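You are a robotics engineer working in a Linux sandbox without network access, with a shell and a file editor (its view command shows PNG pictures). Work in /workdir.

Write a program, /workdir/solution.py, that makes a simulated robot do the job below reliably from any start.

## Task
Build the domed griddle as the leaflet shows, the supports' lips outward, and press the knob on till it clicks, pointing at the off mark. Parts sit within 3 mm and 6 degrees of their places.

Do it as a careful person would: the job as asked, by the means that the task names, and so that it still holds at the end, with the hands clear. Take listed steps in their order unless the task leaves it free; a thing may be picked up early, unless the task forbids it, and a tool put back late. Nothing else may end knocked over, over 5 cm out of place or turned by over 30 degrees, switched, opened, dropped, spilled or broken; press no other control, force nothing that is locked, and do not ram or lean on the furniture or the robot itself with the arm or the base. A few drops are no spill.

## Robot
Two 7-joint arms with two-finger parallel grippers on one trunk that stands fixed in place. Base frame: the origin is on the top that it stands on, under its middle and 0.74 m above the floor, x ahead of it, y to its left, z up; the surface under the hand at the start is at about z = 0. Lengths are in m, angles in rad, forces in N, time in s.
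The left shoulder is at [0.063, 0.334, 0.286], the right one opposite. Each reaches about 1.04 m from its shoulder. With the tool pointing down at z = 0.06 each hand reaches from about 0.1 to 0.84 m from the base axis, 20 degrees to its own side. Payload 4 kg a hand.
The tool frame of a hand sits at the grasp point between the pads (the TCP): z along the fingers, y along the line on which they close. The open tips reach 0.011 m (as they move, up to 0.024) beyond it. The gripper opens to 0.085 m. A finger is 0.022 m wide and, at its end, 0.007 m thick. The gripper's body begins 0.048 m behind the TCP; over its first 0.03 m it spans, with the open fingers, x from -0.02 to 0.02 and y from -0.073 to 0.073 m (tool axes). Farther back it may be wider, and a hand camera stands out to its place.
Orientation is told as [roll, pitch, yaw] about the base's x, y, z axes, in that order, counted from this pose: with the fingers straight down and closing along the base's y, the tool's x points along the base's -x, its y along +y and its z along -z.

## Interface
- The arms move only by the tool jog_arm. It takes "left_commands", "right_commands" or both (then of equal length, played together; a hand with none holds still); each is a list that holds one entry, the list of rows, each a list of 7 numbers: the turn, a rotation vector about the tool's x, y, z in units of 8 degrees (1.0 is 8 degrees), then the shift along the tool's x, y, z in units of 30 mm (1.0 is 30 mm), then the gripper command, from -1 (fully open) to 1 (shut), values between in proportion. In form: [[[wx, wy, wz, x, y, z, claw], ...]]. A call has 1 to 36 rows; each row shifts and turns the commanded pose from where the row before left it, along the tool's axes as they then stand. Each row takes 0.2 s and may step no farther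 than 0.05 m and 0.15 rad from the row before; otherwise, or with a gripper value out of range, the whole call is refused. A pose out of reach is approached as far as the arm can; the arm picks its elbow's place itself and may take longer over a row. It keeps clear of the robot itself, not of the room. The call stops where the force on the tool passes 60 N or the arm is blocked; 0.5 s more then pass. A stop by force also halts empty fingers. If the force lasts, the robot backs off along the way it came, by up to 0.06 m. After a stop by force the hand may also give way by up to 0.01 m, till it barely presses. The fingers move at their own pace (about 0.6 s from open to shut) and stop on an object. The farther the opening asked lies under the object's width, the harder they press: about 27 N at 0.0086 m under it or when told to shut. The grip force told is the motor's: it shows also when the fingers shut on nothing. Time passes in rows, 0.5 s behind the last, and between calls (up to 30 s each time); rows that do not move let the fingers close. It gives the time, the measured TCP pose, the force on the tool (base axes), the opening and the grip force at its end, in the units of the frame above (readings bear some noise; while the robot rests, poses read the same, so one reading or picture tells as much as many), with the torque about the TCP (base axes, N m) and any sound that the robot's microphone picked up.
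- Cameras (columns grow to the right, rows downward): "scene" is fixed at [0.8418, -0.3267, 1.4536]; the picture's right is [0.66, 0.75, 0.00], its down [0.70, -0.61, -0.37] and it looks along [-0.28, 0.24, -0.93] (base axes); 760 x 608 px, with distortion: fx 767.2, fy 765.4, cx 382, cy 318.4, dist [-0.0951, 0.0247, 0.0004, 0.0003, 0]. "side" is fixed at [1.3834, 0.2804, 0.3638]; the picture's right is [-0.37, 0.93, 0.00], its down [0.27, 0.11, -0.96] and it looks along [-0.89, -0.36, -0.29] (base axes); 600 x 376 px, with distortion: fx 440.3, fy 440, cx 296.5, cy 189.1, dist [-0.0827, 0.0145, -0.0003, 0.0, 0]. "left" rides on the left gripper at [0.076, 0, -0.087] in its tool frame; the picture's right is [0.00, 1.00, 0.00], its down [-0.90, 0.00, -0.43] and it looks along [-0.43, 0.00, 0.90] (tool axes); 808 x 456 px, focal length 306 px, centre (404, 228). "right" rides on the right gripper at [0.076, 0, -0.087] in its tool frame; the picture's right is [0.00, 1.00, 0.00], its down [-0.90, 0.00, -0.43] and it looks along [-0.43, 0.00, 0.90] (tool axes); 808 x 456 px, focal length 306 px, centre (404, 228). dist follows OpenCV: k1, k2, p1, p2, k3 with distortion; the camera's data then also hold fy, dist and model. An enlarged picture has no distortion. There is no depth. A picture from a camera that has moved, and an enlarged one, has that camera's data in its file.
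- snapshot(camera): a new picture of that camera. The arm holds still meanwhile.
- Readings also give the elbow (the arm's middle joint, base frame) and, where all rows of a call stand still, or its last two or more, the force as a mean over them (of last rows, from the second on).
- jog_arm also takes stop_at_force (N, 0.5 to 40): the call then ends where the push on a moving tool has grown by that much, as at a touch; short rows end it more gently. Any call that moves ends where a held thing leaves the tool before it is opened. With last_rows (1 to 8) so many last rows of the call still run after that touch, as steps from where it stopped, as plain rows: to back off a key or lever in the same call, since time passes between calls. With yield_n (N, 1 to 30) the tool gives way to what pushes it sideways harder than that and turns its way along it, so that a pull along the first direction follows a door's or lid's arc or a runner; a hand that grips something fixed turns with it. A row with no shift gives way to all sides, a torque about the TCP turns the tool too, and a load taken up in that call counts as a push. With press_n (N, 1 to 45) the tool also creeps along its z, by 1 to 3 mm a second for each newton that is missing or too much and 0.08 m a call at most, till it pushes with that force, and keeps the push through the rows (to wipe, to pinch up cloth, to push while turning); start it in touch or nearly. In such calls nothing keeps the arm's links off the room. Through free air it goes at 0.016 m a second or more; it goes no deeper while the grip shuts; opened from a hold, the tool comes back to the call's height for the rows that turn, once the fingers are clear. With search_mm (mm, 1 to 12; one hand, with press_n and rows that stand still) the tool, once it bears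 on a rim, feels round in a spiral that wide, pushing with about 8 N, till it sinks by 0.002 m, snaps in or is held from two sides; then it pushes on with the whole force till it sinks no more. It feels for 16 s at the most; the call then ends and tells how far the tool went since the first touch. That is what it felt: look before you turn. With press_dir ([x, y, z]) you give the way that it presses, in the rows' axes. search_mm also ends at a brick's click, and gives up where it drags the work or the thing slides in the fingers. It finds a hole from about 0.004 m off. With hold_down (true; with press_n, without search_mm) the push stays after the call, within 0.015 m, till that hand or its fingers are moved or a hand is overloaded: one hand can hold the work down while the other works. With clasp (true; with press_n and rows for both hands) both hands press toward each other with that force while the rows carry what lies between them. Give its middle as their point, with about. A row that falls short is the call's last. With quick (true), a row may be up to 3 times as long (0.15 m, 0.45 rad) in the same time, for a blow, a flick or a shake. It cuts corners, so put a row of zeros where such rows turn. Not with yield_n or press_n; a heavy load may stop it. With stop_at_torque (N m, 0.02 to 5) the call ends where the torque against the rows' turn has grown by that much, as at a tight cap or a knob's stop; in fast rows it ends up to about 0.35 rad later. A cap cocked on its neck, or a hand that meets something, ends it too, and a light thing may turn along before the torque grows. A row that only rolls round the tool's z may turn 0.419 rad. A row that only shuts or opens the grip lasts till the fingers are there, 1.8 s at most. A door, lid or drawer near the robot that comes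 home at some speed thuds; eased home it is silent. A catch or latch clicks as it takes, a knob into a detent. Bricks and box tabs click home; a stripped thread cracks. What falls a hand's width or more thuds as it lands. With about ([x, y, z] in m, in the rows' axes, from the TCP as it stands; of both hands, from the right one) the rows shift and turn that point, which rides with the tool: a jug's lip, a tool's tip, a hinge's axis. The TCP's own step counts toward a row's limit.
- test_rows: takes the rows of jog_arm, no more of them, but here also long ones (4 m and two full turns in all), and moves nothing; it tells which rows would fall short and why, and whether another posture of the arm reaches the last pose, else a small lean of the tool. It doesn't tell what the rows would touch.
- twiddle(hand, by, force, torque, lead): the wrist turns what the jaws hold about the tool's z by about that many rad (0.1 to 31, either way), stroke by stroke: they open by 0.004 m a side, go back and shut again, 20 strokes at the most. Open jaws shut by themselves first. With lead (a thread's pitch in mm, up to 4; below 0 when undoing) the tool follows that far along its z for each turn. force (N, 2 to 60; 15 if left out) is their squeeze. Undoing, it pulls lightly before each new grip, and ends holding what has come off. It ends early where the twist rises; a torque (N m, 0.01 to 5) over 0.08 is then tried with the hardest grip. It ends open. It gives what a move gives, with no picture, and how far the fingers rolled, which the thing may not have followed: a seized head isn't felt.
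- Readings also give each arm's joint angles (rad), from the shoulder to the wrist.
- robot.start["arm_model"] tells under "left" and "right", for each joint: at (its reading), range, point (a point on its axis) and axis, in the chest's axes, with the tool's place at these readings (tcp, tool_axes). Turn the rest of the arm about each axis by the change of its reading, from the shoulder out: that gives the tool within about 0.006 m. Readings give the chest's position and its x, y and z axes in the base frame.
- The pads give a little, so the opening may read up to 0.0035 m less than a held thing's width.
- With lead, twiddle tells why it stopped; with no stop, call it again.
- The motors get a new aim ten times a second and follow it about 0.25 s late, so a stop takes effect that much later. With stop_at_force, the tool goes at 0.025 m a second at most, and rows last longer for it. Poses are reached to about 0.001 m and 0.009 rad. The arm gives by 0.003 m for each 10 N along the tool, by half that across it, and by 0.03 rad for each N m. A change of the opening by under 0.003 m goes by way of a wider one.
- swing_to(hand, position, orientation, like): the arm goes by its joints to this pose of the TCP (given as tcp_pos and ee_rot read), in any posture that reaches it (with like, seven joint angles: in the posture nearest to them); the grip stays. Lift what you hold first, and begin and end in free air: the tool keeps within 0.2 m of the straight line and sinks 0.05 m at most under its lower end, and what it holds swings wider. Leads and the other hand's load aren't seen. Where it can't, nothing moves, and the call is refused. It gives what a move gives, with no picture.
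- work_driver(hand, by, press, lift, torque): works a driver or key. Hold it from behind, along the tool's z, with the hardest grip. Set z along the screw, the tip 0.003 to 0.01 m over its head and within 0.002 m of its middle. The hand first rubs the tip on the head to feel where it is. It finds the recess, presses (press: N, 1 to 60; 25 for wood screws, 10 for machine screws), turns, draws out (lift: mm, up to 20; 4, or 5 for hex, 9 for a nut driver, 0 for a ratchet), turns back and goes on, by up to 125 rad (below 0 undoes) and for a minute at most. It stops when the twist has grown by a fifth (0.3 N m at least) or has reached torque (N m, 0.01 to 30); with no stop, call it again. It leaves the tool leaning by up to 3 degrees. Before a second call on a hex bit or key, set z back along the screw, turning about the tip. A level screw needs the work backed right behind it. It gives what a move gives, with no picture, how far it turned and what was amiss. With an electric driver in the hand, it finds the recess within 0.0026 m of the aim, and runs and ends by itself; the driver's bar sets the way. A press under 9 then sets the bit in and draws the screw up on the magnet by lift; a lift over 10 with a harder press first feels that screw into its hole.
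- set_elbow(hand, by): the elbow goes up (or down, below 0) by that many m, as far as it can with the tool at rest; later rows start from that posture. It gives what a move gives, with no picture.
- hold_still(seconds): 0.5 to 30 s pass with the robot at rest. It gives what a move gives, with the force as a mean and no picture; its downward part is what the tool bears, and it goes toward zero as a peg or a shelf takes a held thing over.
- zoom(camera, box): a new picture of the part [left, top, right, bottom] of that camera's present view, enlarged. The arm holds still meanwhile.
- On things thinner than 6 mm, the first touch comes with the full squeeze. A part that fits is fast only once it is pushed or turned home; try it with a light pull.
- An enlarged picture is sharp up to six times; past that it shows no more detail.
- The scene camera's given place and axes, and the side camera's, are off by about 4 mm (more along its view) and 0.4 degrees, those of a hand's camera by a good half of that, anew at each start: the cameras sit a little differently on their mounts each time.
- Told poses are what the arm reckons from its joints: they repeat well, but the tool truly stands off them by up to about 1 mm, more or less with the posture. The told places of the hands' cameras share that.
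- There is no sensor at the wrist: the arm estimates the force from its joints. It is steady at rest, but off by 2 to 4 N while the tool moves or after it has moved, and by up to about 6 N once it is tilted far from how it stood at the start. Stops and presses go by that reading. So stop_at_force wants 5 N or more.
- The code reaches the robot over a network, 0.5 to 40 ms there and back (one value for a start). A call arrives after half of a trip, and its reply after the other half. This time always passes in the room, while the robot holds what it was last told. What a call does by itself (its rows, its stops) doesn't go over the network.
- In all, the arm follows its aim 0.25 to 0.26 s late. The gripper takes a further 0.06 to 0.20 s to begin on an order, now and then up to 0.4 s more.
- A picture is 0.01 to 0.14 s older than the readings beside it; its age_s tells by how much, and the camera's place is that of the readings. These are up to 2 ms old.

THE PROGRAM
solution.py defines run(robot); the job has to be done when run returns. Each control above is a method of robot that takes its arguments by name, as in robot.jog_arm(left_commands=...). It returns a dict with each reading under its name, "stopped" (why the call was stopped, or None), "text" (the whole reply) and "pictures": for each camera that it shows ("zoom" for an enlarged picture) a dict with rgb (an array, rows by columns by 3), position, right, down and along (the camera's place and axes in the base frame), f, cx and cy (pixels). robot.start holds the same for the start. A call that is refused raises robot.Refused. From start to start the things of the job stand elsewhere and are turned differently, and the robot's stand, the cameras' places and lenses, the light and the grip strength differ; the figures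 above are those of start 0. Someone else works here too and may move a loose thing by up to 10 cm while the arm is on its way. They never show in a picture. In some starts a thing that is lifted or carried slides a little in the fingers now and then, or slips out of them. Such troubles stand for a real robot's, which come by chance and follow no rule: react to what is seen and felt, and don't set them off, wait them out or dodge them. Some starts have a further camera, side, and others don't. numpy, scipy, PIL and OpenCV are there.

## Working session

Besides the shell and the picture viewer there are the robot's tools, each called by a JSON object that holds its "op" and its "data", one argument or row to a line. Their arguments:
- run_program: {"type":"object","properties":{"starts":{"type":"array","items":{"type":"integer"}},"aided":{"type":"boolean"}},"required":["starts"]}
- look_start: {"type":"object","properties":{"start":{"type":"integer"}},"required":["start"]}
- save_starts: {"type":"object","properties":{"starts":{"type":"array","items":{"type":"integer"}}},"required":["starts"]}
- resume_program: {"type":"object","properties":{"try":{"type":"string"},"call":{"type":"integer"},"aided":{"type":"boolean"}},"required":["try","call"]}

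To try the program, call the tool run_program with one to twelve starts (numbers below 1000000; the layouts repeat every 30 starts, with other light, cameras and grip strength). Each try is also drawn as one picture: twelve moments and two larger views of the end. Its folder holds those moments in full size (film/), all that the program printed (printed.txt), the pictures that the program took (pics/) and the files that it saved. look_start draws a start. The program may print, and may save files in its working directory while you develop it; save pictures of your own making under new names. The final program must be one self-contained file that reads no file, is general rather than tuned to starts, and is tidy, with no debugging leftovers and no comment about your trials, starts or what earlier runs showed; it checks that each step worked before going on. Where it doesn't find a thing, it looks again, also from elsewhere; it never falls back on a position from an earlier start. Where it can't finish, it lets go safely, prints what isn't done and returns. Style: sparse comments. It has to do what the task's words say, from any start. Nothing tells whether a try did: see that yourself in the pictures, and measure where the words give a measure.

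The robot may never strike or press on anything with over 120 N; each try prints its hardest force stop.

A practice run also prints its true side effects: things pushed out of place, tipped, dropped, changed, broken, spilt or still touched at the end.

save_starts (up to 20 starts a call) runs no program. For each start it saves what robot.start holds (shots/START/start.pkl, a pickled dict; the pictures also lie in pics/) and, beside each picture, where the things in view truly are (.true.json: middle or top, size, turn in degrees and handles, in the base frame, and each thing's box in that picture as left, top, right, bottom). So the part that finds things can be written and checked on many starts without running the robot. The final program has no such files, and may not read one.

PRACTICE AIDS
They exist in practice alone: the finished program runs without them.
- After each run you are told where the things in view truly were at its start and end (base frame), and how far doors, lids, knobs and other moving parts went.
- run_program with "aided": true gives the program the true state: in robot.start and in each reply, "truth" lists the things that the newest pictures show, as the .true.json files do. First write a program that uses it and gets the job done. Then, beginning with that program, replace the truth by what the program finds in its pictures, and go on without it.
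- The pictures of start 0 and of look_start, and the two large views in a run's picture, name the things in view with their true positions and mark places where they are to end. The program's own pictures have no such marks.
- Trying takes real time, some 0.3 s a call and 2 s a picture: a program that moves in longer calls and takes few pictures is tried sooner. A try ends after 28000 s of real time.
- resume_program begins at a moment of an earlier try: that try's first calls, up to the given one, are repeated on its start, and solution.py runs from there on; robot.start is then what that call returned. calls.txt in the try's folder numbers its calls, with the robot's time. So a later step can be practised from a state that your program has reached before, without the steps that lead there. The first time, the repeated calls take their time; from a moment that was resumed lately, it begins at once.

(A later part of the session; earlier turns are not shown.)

```bash
cd /workdir && cat src/f_arm.py src/g_room.py src/h_grips.py
```

```text
# ---------------------------------------------------------------- arms


def spin(axis, angles):
    """Rotations about y (axis 1) or z (axis 2) for an array of angles."""
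    R = np.zeros((*np.shape(angles), 3, 3))
    a, b = (2, 0) if axis == 1 else (0, 1)
    R[..., axis, axis] = 1
    R[..., a, a] = R[..., b, b] = np.cos(angles)
    R[..., b, a] = np.sin(angles)
    R[..., a, b] = -R[..., b, a]
    return R


class Arm:
    """Kinematics of one arm; joint angles come as rows of seven."""

    AXES = (2, 1, 2, 1, 2, 1, 2)
    FLANGE = np.diag([-1.0, -1.0, 1.0])

    def __init__(self, model, chest):
        T, points, signs = frame(chest), [], []
        for point, axis, at in zip(np.array(model["point"]), np.array(model["axis"]), model["at"]):
            points.append(apply(T, point))
            signs.append(np.sign((T[:3, :3] @ axis).sum()))
            R = turn(-at * unit(axis))
            T = T @ frame(point - R @ point, R)
        points = np.array(points + [apply(T, model["tcp"])])
        self.sign, self.foot, self.steps = np.array(signs), points[0], np.diff(points, axis=0)
        self.low, self.high = np.array(model["range"]).T
        self.shoulder = np.r_[points[0, :2], points[1, 2]]
        self.upper, self.fore, self.hand = np.diff(points[[1, 3, 5, 7], 2])

    def chain(self, q):
        """The joints' places and axes, and the tool's pose."""
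        angles = np.atleast_2d(q) * self.sign
        R, p, places, axes = np.eye(3), np.tile(self.foot, (len(angles), 1)), [], []
        for i, axis in enumerate(self.AXES):
            R = R @ spin(axis, angles[:, i])
            places.append(p)
            axes.append(R[:, :, axis] * self.sign[i])
            p = p + R @ self.steps[i]
        T = np.tile(np.eye(4), (len(angles), 1, 1))
        T[:, :3, :3], T[:, :3, 3] = R @ self.FLANGE, p
        return np.stack(places, 1), np.stack(axes, 1), T

    def tool(self, q):
        return self.chain(q)[2][0]

    def slack(self, q):
        return np.minimum(q - self.low, self.high - q).min(-1)

    def solve(self, q, T, rounds=5):
        """The postures nearest to q that bring the tool to the poses T, and whether they do."""
        for left in range(rounds, -1, -1):
            places, axes, now = self.chain(q)
            twist = Rotation.from_matrix(T[:, :3, :3] @ now[:, :3, :3].transpose(0, 2, 1)).as_rotvec()
            miss = np.c_[T[:, :3, 3] - now[:, :3, 3], 0.3 * twist]
            if left:
                J = np.concatenate([np.cross(axes, now[:, None, :3, 3] - places), 0.3 * axes], 2)
                gain = np.linalg.solve(J.transpose(0, 2, 1) @ J + 1e-4 * np.eye(6), miss[..., None])
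                q = q + (J @ gain)[..., 0].clip(-0.4, 0.4)
        return q, (np.linalg.norm(miss, axis=1) < 0.0005) & (self.slack(q) > 0.05)

    def postures(self, T, swivels=(0, 0.35, -0.35, 0.75, -0.75, 1.15, -1.15)):
        """Elbow-up postures for the poses T; returns them with the index of the pose that each reaches."""
        index, swivel, flip = np.array(list(itertools.product(range(len(T)), swivels, (0, 1)))).T
        index = index.astype(int)
        reach = T[index, :3, 3] - self.hand * T[index, :3, 2] - self.shoulder
        span, ahead = np.linalg.norm(reach, axis=1), unit(reach)
        bend = np.arccos(((span**2 - self.upper**2 - self.fore**2) / (2 * self.upper * self.fore)).clip(-1, 1))
        lift = np.arctan2(self.fore * np.sin(bend), self.upper + self.fore * np.cos(bend))[:, None]
        up = unit(Z - ahead[:, 2:] * ahead)
        out = np.cos(swivel)[:, None] * up + np.sin(swivel)[:, None] * np.cross(ahead, up)
        upper = np.cos(lift) * ahead + np.sin(lift) * out
        back = (upper[:, :2] * ahead[:, :2]).sum(1) < 0
        a1 = np.arctan2(upper[:, 1], upper[:, 0]) + PI * back
        a2 = np.arccos(upper[:, 2]) * np.where(back, -1, 1)
        R = spin(2, a1) @ spin(1, a2)
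        fore = ((reach - self.upper * upper)[:, None] @ R)[:, 0]
        a3 = np.arctan2(fore[:, 1], fore[:, 0])
        M = (R @ spin(2, a3) @ spin(1, bend)).transpose(0, 2, 1) @ T[index, :3, :3] @ self.FLANGE
        a5 = np.arctan2(M[:, 1, 2], M[:, 0, 2]) + PI * flip
        a6 = np.arccos(M[:, 2, 2].clip(-1, 1)) * (1 - 2 * flip)
        a7 = np.arctan2(M[:, 2, 1], -M[:, 2, 0]) + PI * flip
        q = wrap(np.c_[a1, a2, a3, bend, a5, a6, a7]) * self.sign
        keep = (self.slack(q) > 0) & (np.abs(q[:, 4]) < 2.0)
        if not keep.any():
            return q[keep], index[keep]
        q, reached = self.solve(q[keep], T[index[keep]], 4)
        return q[reached], index[keep][reached]

    def strain(self, q):
        """How awkward a posture is: twisted links, joints near their ends, a stretched elbow."""
        cramped = (0.35 - np.minimum(q - self.low, self.high - q)).clip(0).sum(-1)
        return 0.25 * q[..., 2] ** 2 + 0.15 * q[..., 4] ** 2 + 3 * cramped + 2 * (0.6 - q[..., 3]).clip(0)

    def balls(self, places):
        """Centres and radii of balls that cover the links from the shoulder to the wrist."""
        runs = ((1, 3, 7, 0.058), (3, 5, 6, 0.055), (5, 6, 3, 0.048))
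        centres = [places[:, a] + (places[:, b] - places[:, a]) * k / n for a, b, n, _ in runs for k in range(n)]
        return np.stack(centres, 1), np.array([r for _, _, n, r in runs for _ in range(n)])


# ---------------------------------------------------------------- the room, and ways through it

FLOOR = 0.07
LEVERS = np.array([0.8, 0.8, 0.5, 0.6, 0.3, 0.3, 0.1])
BERTHS = {"base": 0.0012, "leaflet": 0.007, "trunk": 0.005, "column": 0.006, "rack": 0.0025}


class Thing:
    def __init__(self, kind, pose):
        self.kind, self.pose, self.shape, self.seat = kind, pose, SHAPES[kind], None

    @property
    def middle(self):
        return apply(self.pose, self.shape.middle)

    @property
    def berth(self):
        return BERTHS.get(self.kind, 0.003 if self.seat is None else 0.0015)

    def distance(self, points):
        return self.shape.distance(apply(inv(self.pose), points))


def spacing(one, other):
    """The least distance between two sets of balls, for each row of them."""
    (a, ra), (b, rb) = [(centres[..., radii > 0.003, :], radii[radii > 0.003]) for centres, radii in (one, other)]
    squares = (a**2).sum(-1)[..., None] + (b**2).sum(-1)[..., None, :] - 2 * a @ np.swapaxes(b, -1, -2)
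    return (np.sqrt(squares.clip(0)) - ra[:, None] - rb).min((-1, -2))


def other(hand):
    return HANDS[hand == "left"]


class Room:
    """What is known of the surroundings. Leeway is distance over berth: under 1 is too close."""

    def __init__(self, rig):
        self.rig, self.arms, self.table, self.walls = rig, rig.arms, None, []
        self.columns = {hand: Thing("column", frame(arm.shoulder * [1, 1, 0])) for hand, arm in self.arms.items()}
        self.things = [Thing("trunk", frame()), *self.columns.values()]
        self.random = np.random.default_rng(0)

    def all(self, kind):
        return [thing for thing in self.things if thing.kind == kind]

    def one(self, kind):
        return next(iter(self.all(kind)), None)

    def set_walls(self):
        """A wall backs the table behind the leaflet; others may stand a little off its ends."""
        back = np.sign(apply(inv(self.table), self.one("leaflet").middle)[1])
        for way, distance in ((back * Y, TABLE_HALF[1] + 0.015), (X, TABLE_HALF[0] + 0.15), (-X, TABLE_HALF[0] + 0.15)):
            way = self.table[:3, :3] @ way
            self.walls.append((way, way @ self.table[:3, 3] + distance))

    def on_table(self, points, margin=0.0):
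        return (np.abs(apply(inv(self.table), points)[..., :2]) < TABLE_HALF - margin).all(-1)

    def leeway(self, centres, radii, skip=()):
        radii = np.broadcast_to(radii, centres.shape[:-1])
        ratio = ((centres[..., 2] - radii) / 0.0012).clip(max=6)
        for way, distance in self.walls:
            ratio = np.minimum(ratio, (distance - centres @ way - radii) / 0.015)
        for thing in self.things:
            if thing not in skip:
                local, shape = apply(inv(thing.pose), centres), thing.shape
                near = (np.abs(local - shape.middle) - shape.half).max(-1) < radii + 6 * thing.berth
                ratio[near] = np.minimum(ratio[near], (shape.distance(local[near]) - radii[near]) / thing.berth)
        return ratio.min(-1)

    def hand_leeway(self, tools, gap, skip=()):
        centres, radii = hand_balls(gap)
        return self.leeway(apply_each(tools, centres), radii, skip)

    def link_leeway(self, hand, q):
        centres, radii = self.arms[hand].balls(self.arms[hand].chain(q)[0])
        return np.minimum(self.leeway(centres[:, 2:9], radii[2:9], [self.columns[hand]]),
                          self.leeway(centres[:, 9:], radii[9:] + 0.005))

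    def balls(self, hand, q=None, gap=None):
        """Balls that cover the arm, its hand and what that holds."""
        arm = self.arms[hand]
        places, _, tools = arm.chain(self.rig.joints(hand) if q is None else q)
        (links, link_radii), (centres, radii) = arm.balls(places), hand_balls(gap or self.rig.gap(hand))
        if self.rig.held[hand]:
            thing, grip = self.rig.held[hand]
            tips = thing.shape.vertices[(thing.shape.vertices @ BALL.T).argmax(0)]
            centres, radii = np.vstack([centres, apply(grip, tips)]), np.r_[radii, np.full(len(tips), 0.0035)]
        return np.concatenate([links, apply_each(tools, centres)], 1), np.r_[link_radii, radii]

    def travel_leeway(self, hand, q):
        centres, radii = self.balls(hand, q)
        held = [load[0] for load in self.rig.held.values() if load]
        return np.min([self.leeway(centres[:, 2:9], radii[2:9] + 0.01, [self.columns[hand]]),
                       self.leeway(centres[:, 9:], radii[9:] + 0.012, held),
                       1 + ((centres[..., 2] - radii).min(1) - FLOOR) / 0.01,
                       spacing((centres, radii), self.balls(other(hand))) / 0.035], 0)

    def route(self, hand, goal):
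        """Postures, joined by straight lines of the joints, that lead to goal; None if there is no way."""
        arm, start = self.arms[hand], self.rig.joints(hand)
        ends = self.travel_leeway(hand, np.array([start, goal])).clip(max=1) - 0.15

        def free(a, b):
            line = np.linspace(a, b, int(np.abs(b - a) @ LEVERS / 0.02) + 3)
            for q in (line[::4], line):
                need = np.minimum(*(end + 8 * np.abs(q - p) @ LEVERS for end, p in zip(ends, (start, goal))))
                if (self.travel_leeway(hand, q) < need.clip(max=0.85)).any():
                    return False
            return True

        def length(a, b):
            return np.abs(a - b).max(-1) + np.abs(a - b) @ LEVERS

        if free(start, goal):
            return [goal]
        after, before = [], []
        for wide in (0.15, 0.3, 0.5, 0.8, 1.0):
            via = start + self.random.uniform(0, 1, (300, 1)) * (goal - start) + self.random.normal(0, wide, (300, 7))
            for end in (start, goal):
                lifted = np.array([raised(arm.tool(end), h) for h in (0.05, 0.1, 0.2, 0.3)])
                via = np.vstack([via, arm.solve(np.tile(end, (4, 1)), lifted, 8)[0]])
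            via = via[(arm.slack(via) > 0.1) & (via[:, 3] > 0.3) & (np.abs(via[:, 5]) > 0.15)]
            via = via[self.travel_leeway(hand, via) > 1]
            for q in via[np.argsort(length(start, via) + length(via, goal))[:50]]:
                there, on = free(start, q), free(q, goal)
                if there and on:
                    return [q, goal]
                after += [q] * there
                before += [q] * on
            pairs = sorted(itertools.product(after, before),
                           key=lambda p: length(start, p[0]) + length(*p) + length(p[1], goal))
            for a, b in pairs[:60]:
                if free(a, b):
                    return [a, b, goal]
        return None

    def parking(self, hand, busy):
        """Postures, the best first, in which this arm keeps out of the way of the balls in busy."""
        arm = self.arms[hand]
        tools = np.array([frame(arm.shoulder * [1, 1, 0], yaw=a) @ frame((r, 0, z), turn(Z * roll) @ TOOL_DOWN)
                          for a in np.radians(range(-165, 166, 15)) for r, z in ((0.3, 0.3), (0.42, 0.33), (0.3, 0.45))
                          for roll in (0, PI / 2, -PI / 2)])
        q, _ = arm.postures(tools, (0, 0.4, -0.4))
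        centres, radii = self.balls(hand, q)
        leeway = np.minimum(self.link_leeway(hand, q), self.leeway(centres[:, 16:], radii[16:] + 0.02))
        room = np.min([spacing((centres, radii), (row, busy[1])) for row in busy[0]], 0)
        cost = (arm.strain(q) + 0.25 * np.abs(q - self.rig.joints(hand)).max(1) + 2 / leeway.clip(0.1)
                - 25 * room.clip(max=0.13))
        return q[np.argsort(cost)][leeway[np.argsort(cost)] > 1.2]

    def lookouts(self, hand, point, distance):
        """Postures from which the hand's camera sees the point, with their costs."""
        arm = self.arms[hand]
        aim = CAMERA_AT + distance * CAMERA_AXES @ unit(np.array([0, -0.1, 1]))
        tilts = np.repeat([0, 0.3, -0.3, 0.6, -0.6, 0.9], 18)
        tools = np.array([frame(point, yaw=k * PI / 9) @ frame(axes=TOOL_DOWN @ turn(Y * tilt)) @ frame(-aim)
                          for k, tilt in enumerate(tilts)])
        around = point + circle(0.025, 0.005, 4)
        tall = [thing for thing in self.things if thing.kind in ("trunk", "column", "leaflet")]
        hidden = np.array([sum(t.shape.hides(apply(inv(t.pose), eye), apply(inv(t.pose), around)).sum() for t in tall)
                           for eye in apply_each(tools, CAMERA_AT[None])[:, 0]])
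        q, index = arm.postures(tools)
        centres, radii = self.balls(hand, q)
        leeway = np.minimum(self.link_leeway(hand, q), self.leeway(centres[:, 16:], radii[16:] + 0.012))
        keep = (leeway > 1) & ((centres[..., 2] - radii).min(1) > FLOOR)
        cost = (arm.strain(q) + 2 / leeway.clip(0.1) + 2 * tilts[index] ** 2 + hidden[index]
                + 0.15 * np.abs(q - self.rig.joints(hand)).max(1))
        order = np.argsort(cost[keep])
        return q[keep][order], cost[keep][order]


# ---------------------------------------------------------------- gripping the small parts

SPARE = 0.013
# Widths across the part's y and x, height of the grip's middle, how far the tips go past it, their lowest place.
GRIPS = {
    "body": (0.0518, 0.0518, 0.024, 0.005, 0.018),
    "ring": (0.0554, 0.0554, 0.0155, 0.006, 0.003),
    "cap": (0.0556, 0.0556, 0.0125, 0.0035, 0.004),
    "knob": (0.033, 0.033, 0.011, 0.006, 0.004),
    "support": (0.0132, 0.0218, 0.03, 0.007, 0.0145),
}


class Plan(SimpleNamespace):
    """What a planner chose."""


def grips(thing, goal):
    """Poses of the tool on the part that suit both its place and the goal; each with a width and a cost."""
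    across_y, across_x, height, bite, lowest = GRIPS[thing.kind]
    found = []
    for yaw, tilt in itertools.product(range(0, 360, 90 if thing.kind == "support" else 15), range(-180, 180, 10)):
        axes = turn(Z * np.radians(yaw)) @ turn(Y * np.radians(tilt)) @ TOOL_DOWN
        leans = np.arccos([np.clip(-T[2, :3] @ axes[:, 2], -1, 1) for T in (thing.pose, goal)])
        if leans.max() > 1.25 or max(abs(T[2, :3] @ axes[:, 1]) for T in (thing.pose, goal)) > 0.6:
            continue
        width, tip = across_x if yaw % 180 else across_y, height * Z + bite * axes[:, 2]
        for T in (thing.pose, goal):
            up = T[2, :3]
            ground = lowest if up[2] > 0.9 else (thing.shape.vertices @ up).min() + 0.002
            ground = max(ground, 0.002 - T[2, 3])
            tip = tip + up * max(0, ground - tip @ up + 0.011 * abs(up @ axes[:, 0]) + width / 2 * abs(up @ axes[:, 1]))
        side, _, depth = (tip - height * Z) @ axes
        tool = frame(tip - tip_of(width) * axes[:, 2], axes)
        centres, radii = hand_balls(width + 0.006)
        if depth > -0.001 and abs(side) < 0.009 and (thing.shape.distance(apply(tool, centres)) - radii).min() > 0.002:
            found.append(Plan(tool=tool, width=width, key=tilt if thing.kind in ROUND else (yaw, tilt),
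                              cost=(leans**2).sum() + 100 * (bite - depth)))
    return found


def backed_off(tools, rise, height):
    """The tool poses lifted straight by rise, and from there up and back till the TCP is that high."""
    near = raised(tools, rise)
    way = Z - tools[..., :3, 2]
    return near, shifted(near, way / way[..., 2:] * (height - near[..., 2:3, 3]).clip(0.02))


def approaches(room, hand, tools, gap, rise, height, skip):
    """For each tool pose: the cost of going there from above, and the posture to start from."""
    arm, cost, start = room.arms[hand], np.full(len(tools), np.inf), np.zeros((len(tools), 7))
    near, far = backed_off(tools, rise, height)
    leeway = np.min([room.hand_leeway(T, gap, skip) for T in (tools, (tools + near) / 2, near, (near + far) / 2, far)], 0)
    fits = np.flatnonzero(leeway > 1)
    q, index = arm.postures(tools[fits]) if len(fits) else ([], [])
    if len(q):
        index = fits[index]
        above, reached = arm.solve(q, far[index], 6)
        links = np.minimum(room.link_leeway(hand, q), room.link_leeway(hand, above))
        total = (np.maximum(arm.strain(q), arm.strain(above)) + 2 / links.clip(0.1) + 2 / leeway[index]
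                 + 0.1 * np.abs(above - room.rig.joints(hand)).max(1))
        for k in np.argsort(-total):
            if reached[k] and links[k] > 1 and above[k, 3] > 0.3:
                cost[index[k]], start[index[k]] = total[k], above[k]
    return cost, start


def beneath(room, thing):
    """The part itself and those that it is to lie on."""
    return [thing] + [t for t in room.things if thing.kind in ROUND and t.seat is not None]


def plan_move(room, thing, goal, hands=HANDS):
    """The best hand and grip for taking a part from where it is to the goal, or None."""
    best, options = None, grips(thing, goal)
    for hand, width in itertools.product(hands, {grip.width for grip in options}):
        group = [grip for grip in options if grip.width == width]
        tools = np.array([grip.tool for grip in group])
        taking, start = approaches(room, hand, thing.pose @ tools, width + SPARE, 0.03, 0.115, [thing])
        if np.isfinite(taking).any():
            giving, _ = approaches(room, hand, goal @ tools, width + 0.008, 0.03, 0.15, beneath(room, thing))
            for grip, cost, q in zip(group, taking, start):
                cost += grip.cost + min(c for g, c in zip(group, giving) if g.key == grip.key)
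                if cost < (best.cost if best else np.inf):
                    best = Plan(hand=hand, tool=grip.tool, width=width, cost=cost, start=q)
    return best
```

```bash
cd /workdir && cat src/j_rig.py src/k_worker.py src/m_job.py
```

```text
# ---------------------------------------------------------------- the robot


def line(A, B, stride=0.04, twist=0.13):
    """Poses from A (left out) to B, one for each row."""
    distance, angle = apart(A, B)
    count = int(max(distance / stride, angle / twist)) + 1
    return [between(A, B, (k + 1) / count) for k in range(count)]


class Rig:
    """The robot's controls and cameras, spoken to in poses."""

    def __init__(self, robot):
        self.robot, self.state = robot, robot.start
        self.arms = {hand: Arm(self.state["arm_model"][hand], self.state["chest position"]) for hand in HANDS}
        self.lenses = {hand: View(self.state["pictures"][hand]) for hand in HANDS}
        self.claws, self.held = dict.fromkeys(HANDS, -1.0), dict.fromkeys(HANDS)
        self.aims = {hand: self.tool(hand) for hand in HANDS}
        self.fixes, self.tints = {}, {}

    def tool(self, hand):
        axes = Rotation.from_euler("xyz", self.state[hand + "_ee_rot"]).as_matrix() @ TOOL_DOWN
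        return frame(self.state[hand + "_tcp_pos"], axes)

    def joints(self, hand):
        return np.array(self.state[hand + "_joint angles"], float)

    def gap(self, hand):
        return float(np.clip(self.state[hand + "_finger_gap"], 0, 0.085))

    def call(self, control, **arguments):
        try:
            self.state = getattr(self.robot, control)(**arguments)
        except self.robot.Refused as refusal:
            raise Trouble(f"{control} was refused: {refusal}") from None
        return self.state["stopped"]

    def jog(self, paths, **options):
        """Takes each hand through its poses, one a row; returns why it stopped, if it did."""
        for first in range(0, len(next(iter(paths.values()))), 36):
            commands, chunks = {}, {hand: list(poses[first:first + 36]) for hand, poses in paths.items()}
            for hand, poses in chunks.items():
                steps = [inv(A) @ B for A, B in zip([self.aims[hand]] + poses, poses)]
                rows = [np.r_[np.degrees(turn_vector(S[:3, :3])) / 8, S[:3, 3] / 0.03, self.claws[hand]] for S in steps]
                commands[hand + "_commands"] = [np.array(rows).tolist()]
            stopped = self.call("jog_arm", **commands, **options)
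            for hand, poses in chunks.items():
                distance, angle = apart(poses[-1], self.tool(hand))
                astray = stopped or "press_n" in options or distance > 0.004 or angle > 0.03
                self.aims[hand] = self.tool(hand) if astray else poses[-1]
            if stopped:
                return stopped
        return None

    def move(self, hand, *poses, stride=0.04, rest=0, **options):
        poses = [self.aims[hand], *poses]
        path = sum((line(A, B, stride) for A, B in zip(poses, poses[1:])), [])
        return self.jog({hand: path + path[-1:] * rest}, **options)

    def settle(self, hand, T):
        """Brings the tool onto T, and corrects the aim where the arm stays off it."""
        for _ in range(3):
            if self.move(hand, T, stride=0.01, rest=2):
                raise Trouble("the hand met something")
            distance, angle = apart(self.tool(hand), T)
            if distance < 0.0006 and angle < 0.012:
                return
            self.aims[hand] = between(T, self.tool(hand), 0.7)

    def fingers(self, gaps):
        """Opens each hand to its gap; 0 shuts it."""
        self.claws.update({hand: float(np.clip(1 - gap / 0.0425, -1, 1)) for hand, gap in gaps.items()})
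        self.jog({hand: [self.aims[hand]] for hand in gaps})

    def swing(self, hand, goal):
        """Goes to a posture along the straight line of the joints, in legs short enough to stay on it."""
        arm, start = self.arms[hand], self.joints(hand)
        way = arm.chain(np.linspace(start, goal, 12))[2][:, :3, 3]
        if np.linalg.norm(way - np.linspace(way[0], way[-1], 12), axis=1).max() > 0.14 or \
                way[:, 2].min() < min(way[0, 2], way[-1, 2]) - 0.03:
            return self.swing(hand, (start + goal) / 2) or self.swing(hand, goal)
        T = arm.tool(goal)
        stopped = self.call("swing_to", hand=hand, position=T[:3, 3].tolist(), like=goal.tolist(),
                            orientation=Rotation.from_matrix(T[:3, :3] @ TOOL_DOWN).as_euler("xyz").tolist())
        self.aims[hand] = self.tool(hand)
        return stopped

    def view(self, camera, picture, wide=True):
        """The picture as a view, with the arms blanked out and the colours sorted."""
        view = View(picture, self.fixes.get(camera), self.tool(camera) if camera in HANDS else None)
        solids = []
        for hand, arm in self.arms.items():
            centres, radii = arm.balls(arm.chain(self.joints(hand))[0])
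            solids += [c + 1.15 * r * BALL for c, r in zip(centres[0], radii)]
            if hand == camera:
                solids += [apply(view.tool, s) for s in hand_outline(self.gap(hand))]
            else:
                centres, radii = hand_balls(self.gap(hand))
                solids += [c + (r + 0.012) * BALL for c, r in zip(apply(self.tool(hand), centres), radii)]
        view.draw(view.clear, solids, 0)
        tint = table_tint(view) if wide else None
        if tint is not None:
            self.tints[camera] = tint
        if camera in self.tints:
            sort_colours(view, self.tints[camera])
        else:
            view.colours = dict.fromkeys(COLOURS, np.zeros(view.clear.shape, "f4"))
        return view

    def snapshot(self, camera):
        return self.view(camera, self.robot.snapshot(camera=camera)["pictures"][camera])

    def zoom(self, hand, points, margin):
        """An enlarged view that takes in the points with that margin (m) round them."""
        lens = self.lenses[hand]
        lens.pose = self.tool(hand) @ frame(CAMERA_AT, CAMERA_AXES) @ self.fixes.get(hand, np.eye(4))
        pixels = lens.project(np.vstack([points + margin * way for way in BALL]))
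        low, high = pixels.min(0), pixels.max(0)
        size = lens.size * np.clip(((high - low) / lens.size).max(), 1 / 6, 1)
        corner = np.clip((low + high - size) / 2, 0, lens.size - size)
        box = [int(v) for v in (*corner, *(corner + size))]
        return self.view(hand, self.robot.zoom(camera=hand, box=box)["pictures"]["zoom"], wide=False)


# ---------------------------------------------------------------- getting about and looking

# How many there are of each kind, and the score from which a sighting counts; big things come first.
WANTED = {"base": (1, 0.4), "dome": (1, 0.25), "leaflet": (1, 0.55), "rack": (1, 0.35), "ring": (1, 0.45),
          "support": (3, 0.3), "cap": (1, 0.42), "body": (1, 0.48), "knob": (1, 0.5)}
LEVEL = (0.004, 0.004, 0.0003, 0.002, 0.002, 0.03)


class Worker:
    """Moves the arms about the room and keeps the room's picture up to date."""

    def __init__(self, robot):
        self.rig = Rig(robot)
        self.room = Room(self.rig)

    def go(self, hand, goal):
        """Takes the arm to a posture, the other one making way where needed."""
        self.make_way(hand, goal)
        self.travel(hand, goal)

    def travel(self, hand, goal):
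        rig, arm = self.rig, self.rig.arms[hand]
        for _ in range(3):
            route = self.room.route(hand, goal)
            if route is None:
                break
            for q in route:
                stopped = rig.swing(hand, q)
                if stopped:
                    raise Trouble(stopped)
                if q is not goal and np.abs(np.subtract(*arm.chain([q, rig.joints(hand)])[0])).max() > 0.02:
                    break
            else:
                return
        raise Trouble(f"the {hand} arm has no free way")

    def make_way(self, hand, goal):
        room, idle = self.room, other(hand)
        busy = room.balls(hand, np.linspace(self.rig.joints(hand), goal, 6))
        if spacing(busy, room.balls(idle))[1:].min() > 0.075:
            return
        for q in room.parking(idle, busy)[:24:4]:
            if room.route(idle, q):
                return self.travel(idle, q)

    def visit(self, point, distance, hands=HANDS):
        """Brings a hand's camera to bear on the point; returns that hand."""
        options = [(cost + 0.3 * (hand not in self.rig.fixes), hand, q)
                   for hand in hands for q, cost in zip(*self.room.lookouts(hand, point, distance))]
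        for _, hand, q in sorted(options, key=lambda o: o[0])[:40:10]:
            self.make_way(hand, q)
            if self.room.route(hand, q):
                self.travel(hand, q)
                return hand
        raise Trouble("a place can't be looked at")

    def behind(self, views, thing):
        """The views, told what may hide the thing."""
        for view in views:
            view.blockers = [(t.shape, t.pose) for t in self.room.things if t is not thing
                             and np.linalg.norm(t.middle - thing.middle) < t.shape.radius + thing.shape.radius + 0.06]
        return views

    def blank(self, views, *kinds):
        for thing, view in itertools.product(self.room.things, views):
            if thing.kind in kinds:
                view.draw(view.clear, [apply(thing.pose, s) for s in thing.shape.solids], 0)

    def spot(self, views, refuted=()):
        """Adds the missing things that the views show."""
        room = self.room
        self.blank(views, "trunk", "column")
        for kind, (count, sure) in WANTED.items():
            known = [t.middle for t in room.things if t.kind in PAINT] + [p for k, p in refuted if k == kind]

            def allowed(points, _):
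                free = room.on_table(points)
                for middle in known if kind in PAINT else ():
                    free &= np.linalg.norm(points - middle * [1, 1, 0], axis=-1) > 0.028
                return free

            missing = count - len(room.all(kind))
            cell = 0.004 if kind in PAINT else 0.006
            for score, T in scan(kind, views, room.table[:2, 3], 0.72, cell, allowed, count=missing) if missing else ():
                if score > sure:
                    thing = Thing(kind, T)
                    if kind in ("leaflet", "rack", "dome"):
                        thing.pose = fit_pose(thing.shape, T, self.behind(views, thing), LEVEL, (0.012, 0.008, 0.005, 0.003))[0]
                    room.things.append(thing)
            if kind in ("base", "dome", "leaflet"):
                self.blank(views, kind)

    def survey(self):
        rig, room = self.rig, self.room
        views = [rig.view(camera, rig.state["pictures"][camera]) for camera in ("scene", *HANDS)]
        room.table = scan("table", views, (0.35, 0), 0.5, 0.012)[0][1]
        self.spot(views)
        room.set_walls()

    def move_base(self, T):
        base = self.room.one("base")
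        for thing in self.room.things:
            if thing.seat is not None:
                thing.pose = T @ inv(base.pose) @ thing.pose
        base.pose = T

    def calibrate(self, hand):
        """Finds how the hand's camera sits on its mount, from three views of the base."""
        rig, room, base, views = self.rig, self.room, self.room.one("base"), []
        if hand in rig.fixes:
            return
        for offset in circle(0.04, PLATE, 3):
            q, cost = room.lookouts(hand, apply(base.pose, offset), 0.27)
            axes = rig.arms[hand].chain(q)[2][:, :3, 0]
            cost = cost + sum(2 * (axes @ view.tool[:3, 0] - 0.1).clip(0) for view in views)
            self.go(hand, q[cost.argmin()])
            views += self.behind([rig.snapshot(hand)], base)
        self.move_base(scan("base", views, base.middle, 0.13, 0.004)[0][1])

        def poses(x):
            T = base.pose @ frame((*x[6:8], 0), yaw=x[8])
            return [view.told @ inv(nudge(x[:6])) @ inv(view.told) @ T for view in views]

        x, share = fit_edges(base.shape, views, poses, [0.003] * 3 + [0.005] * 3 + [0.005, 0.005, 0.05], (0.008,) + COARSE)
        if share < 0.35:
            raise Trouble("the base doesn't show clearly")
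        rig.fixes[hand] = nudge(x[:6])
        self.move_base(base.pose @ frame((*x[6:8], 0), yaw=x[8]))

    def measure_base(self, views, reaches=COARSE):
        base = self.room.one("base")
        T, share = fit_pose(base.shape, base.pose, self.behind(views, base), LEVEL, reaches)
        if share < 0.3:
            raise Trouble("the base isn't where it was")
        self.move_base(T)

    def examine(self, thing, views, within):
        """Finds how a loose part lies, near where it is thought to be."""
        room, at = self.room, thing.middle * [1, 1, 0]
        base, rack = room.one("base"), room.one("rack")
        poses = list(rests(thing.kind, at + PLATE * Z * (base.distance(at + 0.02 * Z) < 0)))
        if rack and thing.kind == "support":
            holes = [rack.pose @ T @ frame(yaw=yaw) for T in RACK_HOLES for yaw in (0, PI)]
            poses += [T for T in holes if np.linalg.norm(T[:2, 3] - at[:2]) < within + 0.01]

        def possible(T):
            points = apply(T, thing.shape.points[::5])
            return not any(t.distance(points[points[:, 2] > 0.017 * (t is rack and T[2, 2] > 0.9 and T[2, 3] > 0.003)]).min() < -0.003
                           for t in (base, rack) if t)

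        seen = identify(thing.kind, self.behind(views, thing), poses, within, possible=possible)
        if seen:
            thing.pose = seen.pose
        return seen


# ---------------------------------------------------------------- the job

# How far above its seat a part is still clear of it.
ENTRY = {"body": 0.029, "ring": 0.009, "cap": 0.008, "support": 0.011, "knob": 0.014}


class Job(Worker):
    def study(self, thing, hands):
        """Looks at a part and its neighbours from close by."""
        hand = self.visit(thing.middle, 0.22, hands)
        views = [self.rig.snapshot(hand)]
        for near in self.room.things:
            if np.linalg.norm(near.middle - thing.middle) < 0.07 + near.shape.radius * 2 and near.seat is None:
                if near.kind == "rack":
                    near.pose = fit_pose(near.shape, near.pose, self.behind(views, near), LEVEL, (0.012, 0.008) + COARSE)[0]
        for near in self.room.things:
            if np.linalg.norm(near.middle - thing.middle) < 0.13 and near.seat is None and near.kind in PAINT:
                if not self.examine(near, views, 0.022) and near is thing:
                    raise Trouble(f"the {thing.kind} isn't where it was")

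    def take(self, thing, goal):
        rig, room = self.rig, self.room
        plan = plan_move(room, thing, goal)
        hands = [plan.hand] if plan else HANDS
        self.calibrate(hands[0])
        self.study(thing, hands[:1])
        for _ in range(4):
            plan = plan_move(room, thing, goal)
            if plan is None:
                raise Trouble(f"no grip suits the {thing.kind}")
            hand, before = plan.hand, thing.pose
            self.calibrate(hand)
            rig.fingers({hand: plan.width + SPARE})
            self.go(hand, plan.start)
            views = [rig.zoom(hand, thing.middle, 0.045)]
            if not self.examine(thing, views, 0.012):
                raise Trouble(f"the {thing.kind} isn't where it was")
            if thing.kind in ROUND:
                thing.pose = thing.pose @ frame(yaw=yaw_of(inv(thing.pose) @ before))
            distance, angle = apart(before, thing.pose)
            if distance < 0.004 and angle < 0.2:
                break
        tool = thing.pose @ plan.tool
        near, far = backed_off(tool, 0.03, 0.115)
        rig.move(hand, far)
        if rig.move(hand, near, tool, stride=0.005, stop_at_force=7):
            raise Trouble("the hand met something")
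        rig.fingers({hand: 0})
        if abs(rig.gap(hand) - plan.width + 0.001) > 0.003:
            raise Trouble(f"the {thing.kind} isn't gripped")
        rig.held[hand] = thing, inv(plan.tool)
        room.things.remove(thing)
        if rig.move(hand, near, far, stride=0.015):
            raise Trouble("the lift was stopped")
        return hand

    def in_hand(self, hand, view):
        thing, grip = self.rig.held[hand]
        shape, pivot = thing.shape, frame(apply(grip, GRIPS[thing.kind][2] * Z))
        view.blockers = []
        spread = (0.003, 0.0005, 0.003, 0.01, 0.1, 0.02, 0.2 if thing.kind in ("body", "knob") else 1e-4)

        def held(x):
            return pivot @ nudge(x) @ inv(pivot) @ grip @ frame(yaw=x[6])

        x, share = fit_edges(shape, [view], lambda y: [view.tool @ held(y)], spread, COARSE[1:])
        self.rig.held[hand] = thing, held(x)
        thing.pose = view.tool @ held(x)
        return share

    def insert(self, hand, thing, seat):
        rig, room, base = self.rig, self.room, self.room.one("base")
        grip, entry = rig.held[hand][1], ENTRY[thing.kind]
        spins = [frame(yaw=a) for a in np.radians(range(0, 360 if thing.kind in ROUND else 1, 15))]
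        tools = base.pose @ seat @ np.array(spins) @ inv(grip)
        cost, start = approaches(room, hand, tools, rig.gap(hand) + 0.008, 0.03, 0.15, beneath(room, thing))
        seat = seat @ spins[cost.argmin()]
        self.go(hand, start[cost.argmin()])
        self.measure_base([rig.snapshot(hand)])
        rig.move(hand, raised(base.pose @ seat, entry + 0.012) @ inv(grip))
        wide = rig.snapshot(hand)
        close = rig.zoom(hand, np.array([apply(wide.tool @ grip, thing.shape.middle), (base.pose @ seat)[:3, 3] + entry * Z]), 0.035)
        self.in_hand(hand, close)
        room.things.append(thing)
        self.measure_base([wide, close], FINE)
        room.things.remove(thing)
        tool = base.pose @ seat @ inv(rig.held[hand][1])
        rig.settle(hand, raised(tool, entry + 0.004))
        rig.move(hand, raised(tool, -0.004), stride=0.002, stop_at_force=7)
        if thing.kind == "knob":
            rig.jog({hand: [rig.tool(hand)] * 8}, press_n=30, press_dir=(-Z @ rig.tool(hand)[:3, :3]).tolist())
        thing.pose = rig.tool(hand) @ rig.held[hand][1]
        rig.fingers({hand: rig.gap(hand) + 0.01})
        rig.held[hand], thing.seat = None, seat
        room.things.append(thing)
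        rig.move(hand, *backed_off(rig.tool(hand), 0.03, 0.14), stride=0.015)
        views = self.behind([rig.zoom(hand, thing.middle, 0.045)], thing)
        thing.pose, share = fit_pose(thing.shape, thing.pose, views, (0.002, 0.002, 0.003, 0.03, 0.03, 0.1))

    def build(self):
        self.survey()
        room = self.room
        for kind in ("body", "ring", "cap", "support", "knob"):
            for thing, seat in zip(room.all(kind), SEATS[kind]):
                hand = self.take(thing, room.one("base").pose @ seat)
                self.insert(hand, thing, seat)


def run(robot):
    Job(robot).build()
```

```bash
cd /workdir && cat devhook.py exp.py build.sh fake.py replay.py dev.py
```

```text
# ================= dev tracing =================
import pickle, time, traceback
np.set_printoptions(precision=4, suppress=True, linewidth=200)
LOG = open("log.txt", "w")
DEV = SimpleNamespace(truth={}, rig=None, n=0, views=[], calls=0)
def log(*a):
    print(f"[{DEV.calls:3d} {DEV.rig.state['clock'] if DEV.rig else 0:6.1f}]", *a, file=LOG, flush=True)
def mm(v): return np.round(np.array(v) * 1e3, 1)
def ps(T): return f"{mm(T[:3,3])} yaw{np.degrees(yaw_of(T)):.1f} up{np.round(T[2,:3],2)}"
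class Spy:
    def __init__(s, robot): s.robot = robot; s.start = robot.start; s.Refused = robot.Refused; s.note(robot.start)
    def note(s, r):
        for t in r.get("truth", []) or []:
            k = t["name"].split()[-1]
            L = DEV.truth.setdefault(k, [])
            L[:] = [u for u in L if k == "support" and np.linalg.norm(np.array(u["centre"]) - t["centre"]) > 0.01] + [t]
    def __getattr__(s, name):
        def f(**k):
            DEV.calls += 1
            try: r = getattr(s.robot, name)(**k)
            except s.robot.Refused as e: log("REFUSED", name, e); raise
            s.note(r)
            if name not in ("zoom", "snapshot"):
                hs = [h for h in HANDS if h + "_commands" in k or k.get("hand") == h]
                o = {a: b for a, b in k.items() if "commands" not in a and a not in ("position", "orientation", "like", "hand", "press_dir")}
                n = max([len(k[h + "_commands"][0]) for h in HANDS if h + "_commands" in k] + [0])
                extra = [l for l in r["text"].split("\n") if not l.startswith(("left_", "right_", "clock", "chest")) and l.strip()]
                log("  .", name, n, o, *[f"{h[0]} {mm(r[h+'_tcp_pos'])} F{np.round(r[h+'_ft_force'],1)} g{r[h+'_finger_gap']}" for h in hs],
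                    f"dq{np.abs(np.array(k['like'])-r[k['hand']+'_joint angles']).max():.3f}" if "like" in k else "", "STOP " + r["stopped"] if r["stopped"] else "", " | ".join(extra)[:260] if not r["stopped"] else "")
            return r
        return f
def versus(kind, T):
    c = apply(T, SHAPES[kind].middle); L = DEV.truth.get(kind, [])
    if not L: return ""
    t = min(L, key=lambda t: np.linalg.norm(c - t["centre"]))
    return f" ERR{mm(c - t['centre'])} dyaw{np.degrees(wrap(yaw_of(T) - np.radians(t['yaw']))):.1f} tilt{t['tilt']}"
def trace(owner, name, show=None):
    f = getattr(owner, name) if owner else globals()[name]
    def g(*a, **k):
        t0 = time.process_time()
        if not show: log(">", name, *[x.kind if isinstance(x, Thing) else x for x in a[1:] if isinstance(x, (Thing, str))])
        try: r = f(*a, **k)
        except Trouble as e: log("!", name, e); raise
        if show: log(name, show(r, *a, **k), f"{time.process_time()-t0:.1f}s")
        return r
    setattr(owner, name, g) if owner else globals().__setitem__(name, g)
def draw_fit(tag, shape, T, view):
    im = view.rgb.copy(); im[view.clear == 0] = im[view.clear == 0] // 4 * 3 + np.array([0, 0, 60], "u1")
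    for u in edge_samples(shape, T, view)[1]: cv2.circle(im, (int(u[0] * 16), int(u[1] * 16)), 12, (0, 255, 0), -1, cv2.LINE_AA, 4)
    DEV.n += 1; cv2.imwrite(f"f{DEV.calls:03d}_{DEV.n:03d}_{tag}.jpg", im[..., ::-1], [cv2.IMWRITE_JPEG_QUALITY, 88])
def kind_of(shape): return [k for k, s in SHAPES.items() if s is shape][0]
_view = Rig.view
def view(self, camera, picture, wide=True):
    DEV.rig = self; v = _view(self, camera, picture, wide); v.tag = DEV.calls
    pic = {k: x for k, x in picture.items() if k != "rgb"}
    DEV.views.append(dict(call=DEV.calls, camera=camera, pic=pic, png=cv2.imencode(".png", picture["rgb"])[1], clear=cv2.imencode(".png", v.clear)[1], fix=self.fixes.get(camera), tool=v.tool, tint=self.tints.get(camera), wide=wide,
                          held={h: (l[0].kind, l[1]) for h, l in self.held.items() if l}, things=[(t.kind, t.pose, t.seat) for t in DEV.room.things], truth={k: list(x) for k, x in DEV.truth.items()}))
    return v
Rig.view = view
_room = Room.__init__
def room_init(self, rig): _room(self, rig); DEV.room = self; DEV.rig = rig
Room.__init__ = room_init
def show_examine(r, s, thing, views, *a, **k):
    draw_fit("ex_" + thing.kind, thing.shape, r.pose, views[-1])
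    return f"{thing.kind} {bool(r)} col{r.colour:.2f} edg{r.edges:.2f} {ps(r.pose)}{versus(thing.kind, r.pose)}"
trace(Worker, "examine", show_examine)
def show_base(r, s, views, *a, **k):
    b = s.room.one("base"); draw_fit("base", b.shape, b.pose, views[-1]); return f"{ps(b.pose)}{versus('base', b.pose)} share{DEV.share:.2f}"
trace(Worker, "measure_base", show_base)
_fe = fit_edges
def fit_edges(*a, **k):
    r = _fe(*a, **k); DEV.share = r[1]; DEV.x = r[0]; return r
_cal = Worker.calibrate
def cal(s, hand):
    new = hand not in s.rig.fixes; _cal(s, hand)
    if new: log("calibrate", hand, mm(DEV.x[:3]), np.degrees(DEV.x[3:6]), f"share{DEV.share:.2f}", ps(s.room.one("base").pose), versus("base", s.room.one("base").pose))
Worker.calibrate = cal
def show_held(r, s, hand, view, *a, **k):
    if not s.rig.held[hand]: return "gone"
    t, g = s.rig.held[hand]; draw_fit("held_" + t.kind, t.shape, view.tool @ g, view)
    return f"{t.kind} {r} x{mm(DEV.x[:3])} {np.round(np.degrees(DEV.x[3:]),1)}{versus(t.kind, view.tool @ g)}"
trace(Job, "in_hand", show_held)
trace(None, "plan_move", lambda r, room, t, goal, *a, **k: f"{t.kind} " + (f"{r.hand} c{r.cost:.1f} w{r.width} lean{np.degrees(np.arccos(-(t.pose @ r.tool)[2,2]-1e-9*np.sign(-(t.pose @ r.tool)[2,2]))):.0f} q{np.round(r.start,2)}" if r else "NONE"))
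trace(Room, "route", lambda r, s, hand, goal: f"{hand} {len(r) if r else None}")
trace(Rig, "settle", lambda r, s, hand, T, *a: f"{mm(s.tool(hand)[:3,3]-T[:3,3])} {np.round(np.degrees(turn_vector(s.tool(hand)[:3,:3] @ T[:3,:3].T)),2)}")
trace(Worker, "spot", lambda r, s, *a, **k: "\n      ".join([""] + [f"{t.kind} {ps(t.pose)}{versus(t.kind, t.pose)}" for t in s.room.things[3:]]))
def show_insert(r, s, hand, thing, seat, *a):
    B = s.room.one("base").pose
    return f"{thing.kind} off {ps(inv(B @ seat) @ thing.pose)} share{DEV.share:.2f}{versus(thing.kind, thing.pose)}"
trace(Job, "insert", show_insert)
for n in ("take", "study"): trace(Job, n)
_run = run
def run(robot):
    try: _run(Spy(robot))
    except Exception: log(traceback.format_exc()); print(traceback.format_exc()[-600:])
    finally:
        pickle.dump(DEV.views, open("views.pkl", "wb")); print("calls", DEV.calls, "clock", DEV.rig.state["clock"])
def build(self):
    self.survey(); rig, room = self.rig, self.room
    for kind in ("body", "ring", "cap", "support", "knob"):
        for thing, seat in zip(room.all(kind), SEATS[kind]):
            try:
                hand = self.take(thing, room.one("base").pose @ seat)
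                self.insert(hand, thing, seat)
            except Trouble as e:
                print(kind, e)
                if any(rig.held.values()): raise
Job.build = build
#!/bin/sh
cd /workdir; cat src/*.py > solution.py
[ "$1" = dev ] && cat devhook.py >> solution.py
python3 -m py_compile solution.py && rm -rf __pycache__
from dev import *
import time
g=load('a','b','c','d','e','f','g','h');globals().update(g)
np.set_printoptions(precision=3,suppress=True,linewidth=170)
LIE={}
class FakeRig:
    def __init__(s,d):
        s.arms={h:Arm(d['arm_model'][h],d['chest position']) for h in HANDS}
        s.q={h:np.array(d[h+'_joint angles']) for h in HANDS}; s.held={h:None for h in HANDS}
    def joints(s,h): return s.q[h]
    def gap(s,h): return 0.06
def views_of(d):
    arms={h:Arm(d['arm_model'][h],d['chest position']) for h in HANDS}
    out=[]
    for c in ('scene','left','right'):
        v=View(d['pictures'][c]); sol=list(SHAPES['trunk'].solids)
        for h,a in arms.items():
            pl,ax,T=a.chain(np.array(d[h+'_joint angles'])); C,R=a.balls(pl); T=T[0]
            sol.append(disc(0.062,0,0.3,count=12)+a.shoulder*[1,1,0])
            sol+=[c_+1.15*r*BALL for c_,r in zip(C[0],R)]
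            if h==c: sol+=[apply(T,s) for s in hand_outline(d[h+'_finger_gap'])]
            else:
                C,R=hand_balls(d[h+'_finger_gap']); sol+=[c_+(r+0.012)*BALL for c_,r in zip(apply(T,C),R)]
        v.draw(v.clear,sol,0); t=table_tint(v)
        if t is not None: sort_colours(v,t); out.append(v)
    return out
def true_pose(t):
    k=t['name'].split()[-1]; c=np.array(t['centre']); R=turn(Z*np.radians(t['yaw']))
    if k=='support' and t['tilt']>45:
        R=R@(turn(X*PI/2) if c[2]<0.009 else turn(Z*PI/2)@turn(Y*PI/2))
        return k,frame(c-R@SHAPES[k].middle,R)
    if k=='body': c=c-0.007*R[:,0]
    return k,frame([c[0],c[1],t['foot_top_z'][0]],R)
def room_of(s):
    d=start(s); room=Room(FakeRig(d)); V=views_of(d)
    room.table=scan('table',V,(0.35,0),0.5,0.012)[0][1]
    for t in truth(s): room.things.append(Thing(*true_pose(t)))
    room.set_walls()
    r=scan('rack',V,room.table[:2,3],0.66,0.006)[0][1]
    room.things.append(Thing('rack',fit_pose(SHAPES['rack'],r,V,[.005,.005,1e-4,1e-4,1e-4,.05])[0]))
    return room
from dev import *
import time
g=load();globals().update(g)
np.set_printoptions(precision=3,suppress=True,linewidth=190)
def mk(r):
    p=dict(r['pic']); p['rgb']=cv2.imdecode(r['png'],1); v=View(p,r['fix'],r['tool']); v.clear=cv2.imdecode(r['clear'],0)
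    if r['tint'] is not None: sort_colours(v,r['tint'])
    return v
def worker(r,s=0):
    class R: start=start(s)
    w=Job(R); w.room.things=[]
    for k,T,seat in r['things']:
        t=Thing(k,T); t.seat=seat; w.room.things.append(t)
    return w
def draw_fit(shape,T,view):
    im=view.rgb.copy(); im[view.clear==0]=im[view.clear==0]//4*3+np.array([0,0,60],'u1')
    for u in edge_samples(shape,T,view)[1]: cv2.circle(im,(int(u[0]*16),int(u[1]*16)),10,(0,255,0),-1,cv2.LINE_AA,4)
    return im
def crop(im,view,p,half=0.05,size=300):
    c=view.project(p); k=max(20,int(half*view.scale(p))); im=np.pad(im,((400,400),(400,400),(0,0))); x,y=np.int32(c)+400
    return cv2.resize(im[y-k:y+k,x-k:x+k],(size,size),interpolation=cv2.INTER_AREA)
import json,glob,pickle,sys,numpy as np,cv2
from PIL import Image
from mont import mont
STARTS=sorted([int(x.split('/')[-1]) for x in glob.glob('/workdir/shots/*')])
def start(s): return pickle.load(open(f'/workdir/shots/{s}/start.pkl','rb'))
def truth(s):
    T={}
    for f in glob.glob(f'/workdir/shots/{s}/pics/*.true.json'):
        for t in json.load(open(f))['things']: T[(t['name'],tuple(t['centre']))]=t
    return [t for k,t in sorted(T.items())]
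def one(T,n): return [t for t in T if n==t['name'].split()[-1]][0]
def loadpic(f):
    d=json.load(open(f[:-4]+'.json')); d['rgb']=np.array(Image.open(f).convert('RGB')); return d
def lastrun(k=1): return sorted(glob.glob('/workdir/runs/*'))[-k]
def load(*names):
    g={}
    for f in sorted(glob.glob('/workdir/src/*.py')):
        if not names or f.split('/')[-1][0] in names: exec(compile(open(f).read(),f,'exec'),g)
    return g
def overlay(g,view,items,col=(0,255,0),up=1):
    im=cv2.resize(view.rgb,None,fx=up,fy=up,interpolation=cv2.INTER_CUBIC)
    for sh,T in items:
        p,px,n=g['edge_samples'](sh,T,view)
        for u in (px+.5)*up-.5: cv2.circle(im,(int(u[0]*16),int(u[1]*16)),10,col,-1,cv2.LINE_AA,4)
    return im
def rect(view,T,xs,ys,res):
    u,v=np.meshgrid(np.arange(xs[0],xs[1],res),np.arange(ys[1],ys[0],-res))
    P=np.stack([u,v,0*u],-1)@T[:3,:3].T+T[:3,3]; uv=view.project(P).astype('f4')
    return cv2.remap(view.rgb,uv,None,cv2.INTER_LINEAR)
def grid(im,xs,ys,res,step):
    im=im.copy()
    for x in np.arange(np.ceil(xs[0]/step),xs[1]/step):
        u=int(round((x*step-xs[0])/res)); im[::3,min(u,im.shape[1]-1)]=(0,255,0); cv2.putText(im,str(int(round(x*step*1000))),(u+1,10),0,0.35,(255,255,0))
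    for y in np.arange(np.ceil(ys[0]/step),ys[1]/step):
        v=int(round((ys[1]-y*step)/res)); im[min(v,im.shape[0]-1),::3]=(0,255,0); cv2.putText(im,str(int(round(y*step*1000))),(1,v-1),0,0.35,(255,255,0))
    return im
```

```bash
cd /workdir; ls runs; ls runs/013_start20 | head -80
```

```text
003_start0
004_start43
005_start0
006_start0
007_start0
007_start30
008_start0
009_start0
010_start0
011_start12
011_start2
011_start21
012_start12
013_start15
013_start19
013_start2
013_start20
013_start23
013_start26
013_start27
013_start6
calls.txt
f011_001_ex_body.jpg
f011_002_ex_knob.jpg
f015_003_ex_body.jpg
f022_004_base.jpg
f025_005_held_body.jpg
f025_006_base.jpg
f042_007_ex_ring.jpg
f046_008_ex_ring.jpg
f052_009_base.jpg
f055_010_held_ring.jpg
f055_011_base.jpg
f063_012_ex_support.jpg
f063_013_ex_support.jpg
f063_014_ex_cap.jpg
f066_015_ex_cap.jpg
f073_016_base.jpg
f076_017_held_cap.jpg
f076_018_base.jpg
f085_019_ex_support.jpg
f085_020_ex_support.jpg
f089_021_ex_support.jpg
f096_022_base.jpg
f099_023_held_support.jpg
f099_024_base.jpg
f108_025_ex_support.jpg
f108_026_ex_support.jpg
f111_027_ex_support.jpg
f118_028_base.jpg
f121_029_held_support.jpg
f121_030_base.jpg
f131_031_ex_support.jpg
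f134_032_ex_support.jpg
f142_033_base.jpg
f145_034_held_support.jpg
f145_035_base.jpg
f154_036_ex_knob.jpg
f157_037_ex_knob.jpg
f164_038_base.jpg
f167_039_held_knob.jpg
f167_040_base.jpg
film
film.png
log.txt
pics
printed.txt
solution.py
views.pkl
```

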